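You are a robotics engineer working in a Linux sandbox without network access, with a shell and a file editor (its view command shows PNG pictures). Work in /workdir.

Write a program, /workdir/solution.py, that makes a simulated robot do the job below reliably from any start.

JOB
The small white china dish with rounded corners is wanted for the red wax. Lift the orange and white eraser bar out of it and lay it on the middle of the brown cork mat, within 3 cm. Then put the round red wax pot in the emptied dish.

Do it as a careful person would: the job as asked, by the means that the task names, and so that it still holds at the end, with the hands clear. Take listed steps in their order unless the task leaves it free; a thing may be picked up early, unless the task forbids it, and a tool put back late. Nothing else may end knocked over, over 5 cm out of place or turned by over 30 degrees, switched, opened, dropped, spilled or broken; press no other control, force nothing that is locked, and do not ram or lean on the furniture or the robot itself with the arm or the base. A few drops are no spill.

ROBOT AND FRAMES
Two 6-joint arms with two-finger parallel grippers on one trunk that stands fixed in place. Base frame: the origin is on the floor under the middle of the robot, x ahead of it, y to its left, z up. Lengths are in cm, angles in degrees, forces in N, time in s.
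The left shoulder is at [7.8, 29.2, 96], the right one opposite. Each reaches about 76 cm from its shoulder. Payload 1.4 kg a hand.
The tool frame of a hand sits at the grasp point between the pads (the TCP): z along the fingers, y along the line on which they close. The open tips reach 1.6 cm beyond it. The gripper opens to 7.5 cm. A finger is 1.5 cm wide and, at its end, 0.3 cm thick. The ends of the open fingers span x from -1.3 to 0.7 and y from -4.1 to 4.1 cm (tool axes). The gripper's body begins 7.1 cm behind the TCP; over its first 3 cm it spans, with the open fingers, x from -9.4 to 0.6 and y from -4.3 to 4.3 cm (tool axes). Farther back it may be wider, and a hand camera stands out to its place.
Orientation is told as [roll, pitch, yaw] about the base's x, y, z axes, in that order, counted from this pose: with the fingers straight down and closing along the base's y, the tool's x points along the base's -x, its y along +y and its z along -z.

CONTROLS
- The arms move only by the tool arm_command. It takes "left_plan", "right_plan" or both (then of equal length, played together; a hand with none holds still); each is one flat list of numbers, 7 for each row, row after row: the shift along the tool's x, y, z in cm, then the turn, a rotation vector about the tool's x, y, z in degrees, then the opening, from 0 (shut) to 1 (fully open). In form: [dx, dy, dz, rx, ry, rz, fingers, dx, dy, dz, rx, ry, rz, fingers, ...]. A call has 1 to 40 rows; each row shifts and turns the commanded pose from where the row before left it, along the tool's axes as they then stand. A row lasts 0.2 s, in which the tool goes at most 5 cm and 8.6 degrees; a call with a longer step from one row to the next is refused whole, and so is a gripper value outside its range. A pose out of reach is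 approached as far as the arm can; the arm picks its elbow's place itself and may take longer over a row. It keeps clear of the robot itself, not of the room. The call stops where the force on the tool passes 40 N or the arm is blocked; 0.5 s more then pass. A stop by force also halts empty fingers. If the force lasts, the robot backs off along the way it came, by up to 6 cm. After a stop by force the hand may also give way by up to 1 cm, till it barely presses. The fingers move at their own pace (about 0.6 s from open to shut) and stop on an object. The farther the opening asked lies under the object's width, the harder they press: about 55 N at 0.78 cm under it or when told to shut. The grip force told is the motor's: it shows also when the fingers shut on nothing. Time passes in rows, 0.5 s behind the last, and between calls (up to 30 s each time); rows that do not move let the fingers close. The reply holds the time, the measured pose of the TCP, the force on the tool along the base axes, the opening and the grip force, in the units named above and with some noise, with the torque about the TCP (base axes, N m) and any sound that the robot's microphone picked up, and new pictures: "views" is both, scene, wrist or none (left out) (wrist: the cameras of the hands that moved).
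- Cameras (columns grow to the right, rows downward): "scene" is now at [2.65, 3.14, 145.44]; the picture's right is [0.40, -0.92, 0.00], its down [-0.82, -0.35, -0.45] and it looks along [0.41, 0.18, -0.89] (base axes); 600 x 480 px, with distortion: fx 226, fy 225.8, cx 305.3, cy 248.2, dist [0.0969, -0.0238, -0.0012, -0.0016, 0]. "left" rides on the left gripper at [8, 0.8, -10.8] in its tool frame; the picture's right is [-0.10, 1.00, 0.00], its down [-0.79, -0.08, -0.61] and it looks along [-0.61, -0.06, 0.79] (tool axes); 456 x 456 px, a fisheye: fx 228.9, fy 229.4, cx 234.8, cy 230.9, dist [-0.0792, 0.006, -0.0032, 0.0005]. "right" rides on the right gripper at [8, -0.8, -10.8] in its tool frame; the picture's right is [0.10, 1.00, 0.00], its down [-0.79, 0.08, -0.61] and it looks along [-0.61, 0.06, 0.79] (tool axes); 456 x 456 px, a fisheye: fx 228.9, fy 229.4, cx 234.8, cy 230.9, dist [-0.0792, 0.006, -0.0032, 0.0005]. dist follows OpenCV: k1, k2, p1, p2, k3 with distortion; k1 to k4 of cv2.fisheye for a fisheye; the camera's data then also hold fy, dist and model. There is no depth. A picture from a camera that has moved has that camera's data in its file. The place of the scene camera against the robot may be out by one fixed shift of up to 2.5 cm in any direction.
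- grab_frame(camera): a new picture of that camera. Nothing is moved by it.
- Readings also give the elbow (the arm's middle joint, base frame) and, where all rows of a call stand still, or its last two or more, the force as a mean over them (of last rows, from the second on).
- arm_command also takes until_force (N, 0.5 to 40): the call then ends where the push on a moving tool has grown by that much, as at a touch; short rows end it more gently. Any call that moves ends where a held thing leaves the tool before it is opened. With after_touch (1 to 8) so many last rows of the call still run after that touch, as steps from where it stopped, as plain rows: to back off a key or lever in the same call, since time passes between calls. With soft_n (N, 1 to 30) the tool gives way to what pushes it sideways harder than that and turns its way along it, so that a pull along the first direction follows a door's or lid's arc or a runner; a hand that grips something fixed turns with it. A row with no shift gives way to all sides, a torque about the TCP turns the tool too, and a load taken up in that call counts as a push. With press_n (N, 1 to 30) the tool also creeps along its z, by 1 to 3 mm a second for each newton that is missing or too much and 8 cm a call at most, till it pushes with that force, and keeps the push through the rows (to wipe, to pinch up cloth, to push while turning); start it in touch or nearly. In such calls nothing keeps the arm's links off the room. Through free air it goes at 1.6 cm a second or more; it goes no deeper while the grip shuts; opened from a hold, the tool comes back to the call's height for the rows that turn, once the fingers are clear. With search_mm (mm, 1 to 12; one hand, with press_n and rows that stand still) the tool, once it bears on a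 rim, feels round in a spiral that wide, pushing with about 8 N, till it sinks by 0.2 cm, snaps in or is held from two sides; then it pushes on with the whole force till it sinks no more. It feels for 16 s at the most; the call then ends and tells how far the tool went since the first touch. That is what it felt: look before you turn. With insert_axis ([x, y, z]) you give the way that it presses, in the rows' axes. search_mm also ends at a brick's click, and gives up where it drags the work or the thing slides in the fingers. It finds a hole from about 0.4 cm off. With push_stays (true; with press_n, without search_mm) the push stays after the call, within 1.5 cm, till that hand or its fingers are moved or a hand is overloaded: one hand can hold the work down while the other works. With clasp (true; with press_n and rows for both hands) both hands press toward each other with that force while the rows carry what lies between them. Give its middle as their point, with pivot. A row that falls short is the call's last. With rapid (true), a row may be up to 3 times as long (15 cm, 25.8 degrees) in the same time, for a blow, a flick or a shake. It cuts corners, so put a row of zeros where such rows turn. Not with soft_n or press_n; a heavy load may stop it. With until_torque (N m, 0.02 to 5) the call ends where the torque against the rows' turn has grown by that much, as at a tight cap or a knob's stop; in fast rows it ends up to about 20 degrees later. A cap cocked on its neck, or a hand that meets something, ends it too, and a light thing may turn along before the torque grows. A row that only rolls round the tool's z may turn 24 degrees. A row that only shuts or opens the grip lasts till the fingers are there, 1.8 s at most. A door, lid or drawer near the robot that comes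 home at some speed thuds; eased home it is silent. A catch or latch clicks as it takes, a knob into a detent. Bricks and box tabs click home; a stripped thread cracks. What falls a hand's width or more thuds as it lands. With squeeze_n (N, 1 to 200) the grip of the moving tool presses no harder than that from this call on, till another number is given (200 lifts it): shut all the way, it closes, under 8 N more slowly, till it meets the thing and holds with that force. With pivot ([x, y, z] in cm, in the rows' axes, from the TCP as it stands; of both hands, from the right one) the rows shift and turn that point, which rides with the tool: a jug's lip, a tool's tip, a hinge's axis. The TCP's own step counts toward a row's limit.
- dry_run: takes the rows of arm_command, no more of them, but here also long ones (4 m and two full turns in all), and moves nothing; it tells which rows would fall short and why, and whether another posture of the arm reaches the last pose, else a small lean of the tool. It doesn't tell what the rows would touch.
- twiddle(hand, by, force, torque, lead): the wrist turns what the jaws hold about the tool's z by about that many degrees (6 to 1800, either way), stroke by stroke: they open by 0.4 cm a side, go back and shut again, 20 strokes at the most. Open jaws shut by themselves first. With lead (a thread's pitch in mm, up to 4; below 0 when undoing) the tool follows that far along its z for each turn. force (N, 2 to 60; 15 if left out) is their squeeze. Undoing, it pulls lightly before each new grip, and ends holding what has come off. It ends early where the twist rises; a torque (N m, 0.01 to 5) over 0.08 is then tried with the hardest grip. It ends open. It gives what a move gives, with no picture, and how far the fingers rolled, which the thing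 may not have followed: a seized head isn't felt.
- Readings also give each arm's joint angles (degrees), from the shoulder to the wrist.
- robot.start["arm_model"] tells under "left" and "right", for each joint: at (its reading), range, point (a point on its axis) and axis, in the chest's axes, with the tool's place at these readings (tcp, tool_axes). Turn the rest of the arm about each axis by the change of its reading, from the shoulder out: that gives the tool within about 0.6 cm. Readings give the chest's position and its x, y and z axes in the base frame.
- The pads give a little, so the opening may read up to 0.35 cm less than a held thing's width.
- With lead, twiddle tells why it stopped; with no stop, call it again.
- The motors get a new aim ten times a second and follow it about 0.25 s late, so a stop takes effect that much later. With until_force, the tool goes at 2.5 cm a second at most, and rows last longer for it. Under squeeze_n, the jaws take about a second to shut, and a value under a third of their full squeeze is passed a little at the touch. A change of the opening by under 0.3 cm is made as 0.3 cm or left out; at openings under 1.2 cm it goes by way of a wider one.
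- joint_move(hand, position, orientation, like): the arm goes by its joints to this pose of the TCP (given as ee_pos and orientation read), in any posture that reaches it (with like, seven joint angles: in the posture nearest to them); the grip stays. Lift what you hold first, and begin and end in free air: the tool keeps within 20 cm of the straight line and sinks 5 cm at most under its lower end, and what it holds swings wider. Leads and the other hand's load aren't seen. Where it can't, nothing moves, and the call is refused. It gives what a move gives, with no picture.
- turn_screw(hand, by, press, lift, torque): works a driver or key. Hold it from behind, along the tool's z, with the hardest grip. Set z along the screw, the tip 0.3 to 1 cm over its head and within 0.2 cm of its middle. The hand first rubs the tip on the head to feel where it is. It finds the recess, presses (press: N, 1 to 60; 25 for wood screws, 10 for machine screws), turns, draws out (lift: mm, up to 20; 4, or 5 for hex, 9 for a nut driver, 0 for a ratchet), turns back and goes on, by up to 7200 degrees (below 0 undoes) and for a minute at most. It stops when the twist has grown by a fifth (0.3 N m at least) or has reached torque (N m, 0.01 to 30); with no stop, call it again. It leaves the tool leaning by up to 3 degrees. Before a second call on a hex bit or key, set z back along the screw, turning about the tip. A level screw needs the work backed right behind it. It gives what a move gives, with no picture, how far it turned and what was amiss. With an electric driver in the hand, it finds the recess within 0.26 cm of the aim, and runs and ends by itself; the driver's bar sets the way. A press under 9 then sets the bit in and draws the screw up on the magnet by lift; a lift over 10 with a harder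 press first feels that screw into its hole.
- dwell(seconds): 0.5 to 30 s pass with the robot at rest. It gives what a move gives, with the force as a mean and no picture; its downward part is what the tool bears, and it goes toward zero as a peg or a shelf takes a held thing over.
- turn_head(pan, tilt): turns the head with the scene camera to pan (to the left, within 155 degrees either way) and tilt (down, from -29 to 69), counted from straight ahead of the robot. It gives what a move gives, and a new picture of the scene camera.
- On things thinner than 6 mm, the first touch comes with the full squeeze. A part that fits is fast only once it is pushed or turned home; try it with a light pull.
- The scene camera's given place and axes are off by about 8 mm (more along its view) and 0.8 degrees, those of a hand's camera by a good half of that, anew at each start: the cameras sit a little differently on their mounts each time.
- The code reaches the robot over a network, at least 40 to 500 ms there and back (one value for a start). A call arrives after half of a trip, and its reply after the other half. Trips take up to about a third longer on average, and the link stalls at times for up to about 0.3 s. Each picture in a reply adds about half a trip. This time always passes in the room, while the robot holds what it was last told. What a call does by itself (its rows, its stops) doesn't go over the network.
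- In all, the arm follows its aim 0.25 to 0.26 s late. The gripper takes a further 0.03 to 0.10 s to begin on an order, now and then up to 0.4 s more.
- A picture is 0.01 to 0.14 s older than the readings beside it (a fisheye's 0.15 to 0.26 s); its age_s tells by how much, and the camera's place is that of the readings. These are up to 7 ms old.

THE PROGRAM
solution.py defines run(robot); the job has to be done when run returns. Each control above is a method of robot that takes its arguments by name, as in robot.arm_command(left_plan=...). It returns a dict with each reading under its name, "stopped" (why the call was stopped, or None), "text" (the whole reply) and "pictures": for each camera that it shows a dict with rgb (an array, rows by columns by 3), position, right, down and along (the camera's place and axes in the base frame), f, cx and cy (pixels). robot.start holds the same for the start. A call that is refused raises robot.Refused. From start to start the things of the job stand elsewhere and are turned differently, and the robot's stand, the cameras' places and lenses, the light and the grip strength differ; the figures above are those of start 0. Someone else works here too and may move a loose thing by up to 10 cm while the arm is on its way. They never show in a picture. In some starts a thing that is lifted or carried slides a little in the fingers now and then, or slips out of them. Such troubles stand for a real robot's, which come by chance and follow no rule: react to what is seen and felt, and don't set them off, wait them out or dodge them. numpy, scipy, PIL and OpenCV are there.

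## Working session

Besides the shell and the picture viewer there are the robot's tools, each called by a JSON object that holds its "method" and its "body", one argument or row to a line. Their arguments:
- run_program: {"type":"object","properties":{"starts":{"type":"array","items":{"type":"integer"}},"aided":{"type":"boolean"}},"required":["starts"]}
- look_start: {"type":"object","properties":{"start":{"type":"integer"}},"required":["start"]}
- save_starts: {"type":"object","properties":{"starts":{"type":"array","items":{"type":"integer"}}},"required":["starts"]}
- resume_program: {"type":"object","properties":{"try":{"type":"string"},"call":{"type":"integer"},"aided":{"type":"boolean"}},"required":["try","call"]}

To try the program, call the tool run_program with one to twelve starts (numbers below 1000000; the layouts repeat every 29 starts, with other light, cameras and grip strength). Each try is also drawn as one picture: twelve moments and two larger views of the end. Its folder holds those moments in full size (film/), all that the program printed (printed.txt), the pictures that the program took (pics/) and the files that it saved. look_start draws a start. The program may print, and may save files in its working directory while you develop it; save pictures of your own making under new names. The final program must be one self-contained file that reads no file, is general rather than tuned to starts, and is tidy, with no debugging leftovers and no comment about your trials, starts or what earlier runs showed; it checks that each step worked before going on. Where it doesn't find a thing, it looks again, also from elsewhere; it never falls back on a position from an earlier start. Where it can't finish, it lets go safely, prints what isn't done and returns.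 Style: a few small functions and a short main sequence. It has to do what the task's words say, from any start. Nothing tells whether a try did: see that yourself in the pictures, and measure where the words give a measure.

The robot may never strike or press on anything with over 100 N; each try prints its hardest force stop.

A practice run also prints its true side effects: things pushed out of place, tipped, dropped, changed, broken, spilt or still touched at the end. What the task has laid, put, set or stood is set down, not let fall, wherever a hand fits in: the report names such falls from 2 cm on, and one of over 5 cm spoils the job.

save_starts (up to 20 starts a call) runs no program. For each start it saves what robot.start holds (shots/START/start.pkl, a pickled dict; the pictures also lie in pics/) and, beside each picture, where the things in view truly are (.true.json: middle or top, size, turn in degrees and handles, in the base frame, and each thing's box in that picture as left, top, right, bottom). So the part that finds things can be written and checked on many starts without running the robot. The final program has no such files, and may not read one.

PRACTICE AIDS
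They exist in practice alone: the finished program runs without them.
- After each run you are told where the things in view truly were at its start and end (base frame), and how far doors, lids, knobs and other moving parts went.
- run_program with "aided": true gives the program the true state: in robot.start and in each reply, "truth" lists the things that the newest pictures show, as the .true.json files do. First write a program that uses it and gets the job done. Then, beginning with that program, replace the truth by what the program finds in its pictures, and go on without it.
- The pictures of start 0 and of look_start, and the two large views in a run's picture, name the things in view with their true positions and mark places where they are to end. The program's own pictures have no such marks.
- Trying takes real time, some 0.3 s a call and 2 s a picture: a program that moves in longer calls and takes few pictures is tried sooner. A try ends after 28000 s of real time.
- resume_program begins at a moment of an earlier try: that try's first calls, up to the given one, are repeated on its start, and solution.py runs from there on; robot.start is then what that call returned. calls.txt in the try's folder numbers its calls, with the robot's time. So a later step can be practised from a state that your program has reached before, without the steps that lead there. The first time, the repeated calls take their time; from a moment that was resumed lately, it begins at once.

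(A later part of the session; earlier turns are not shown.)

View /workdir/runs/015_start227/film.png

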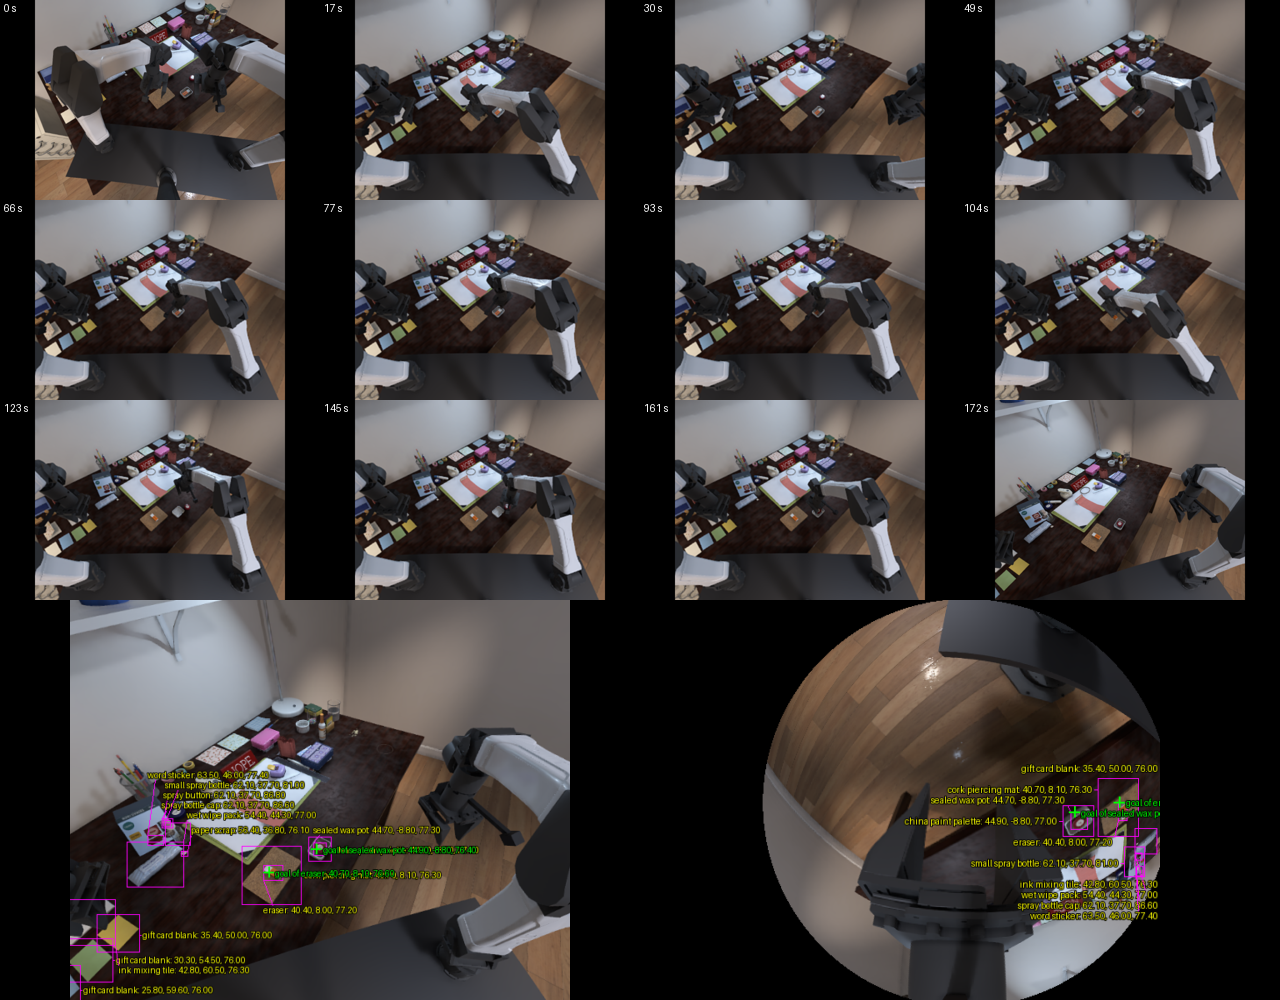

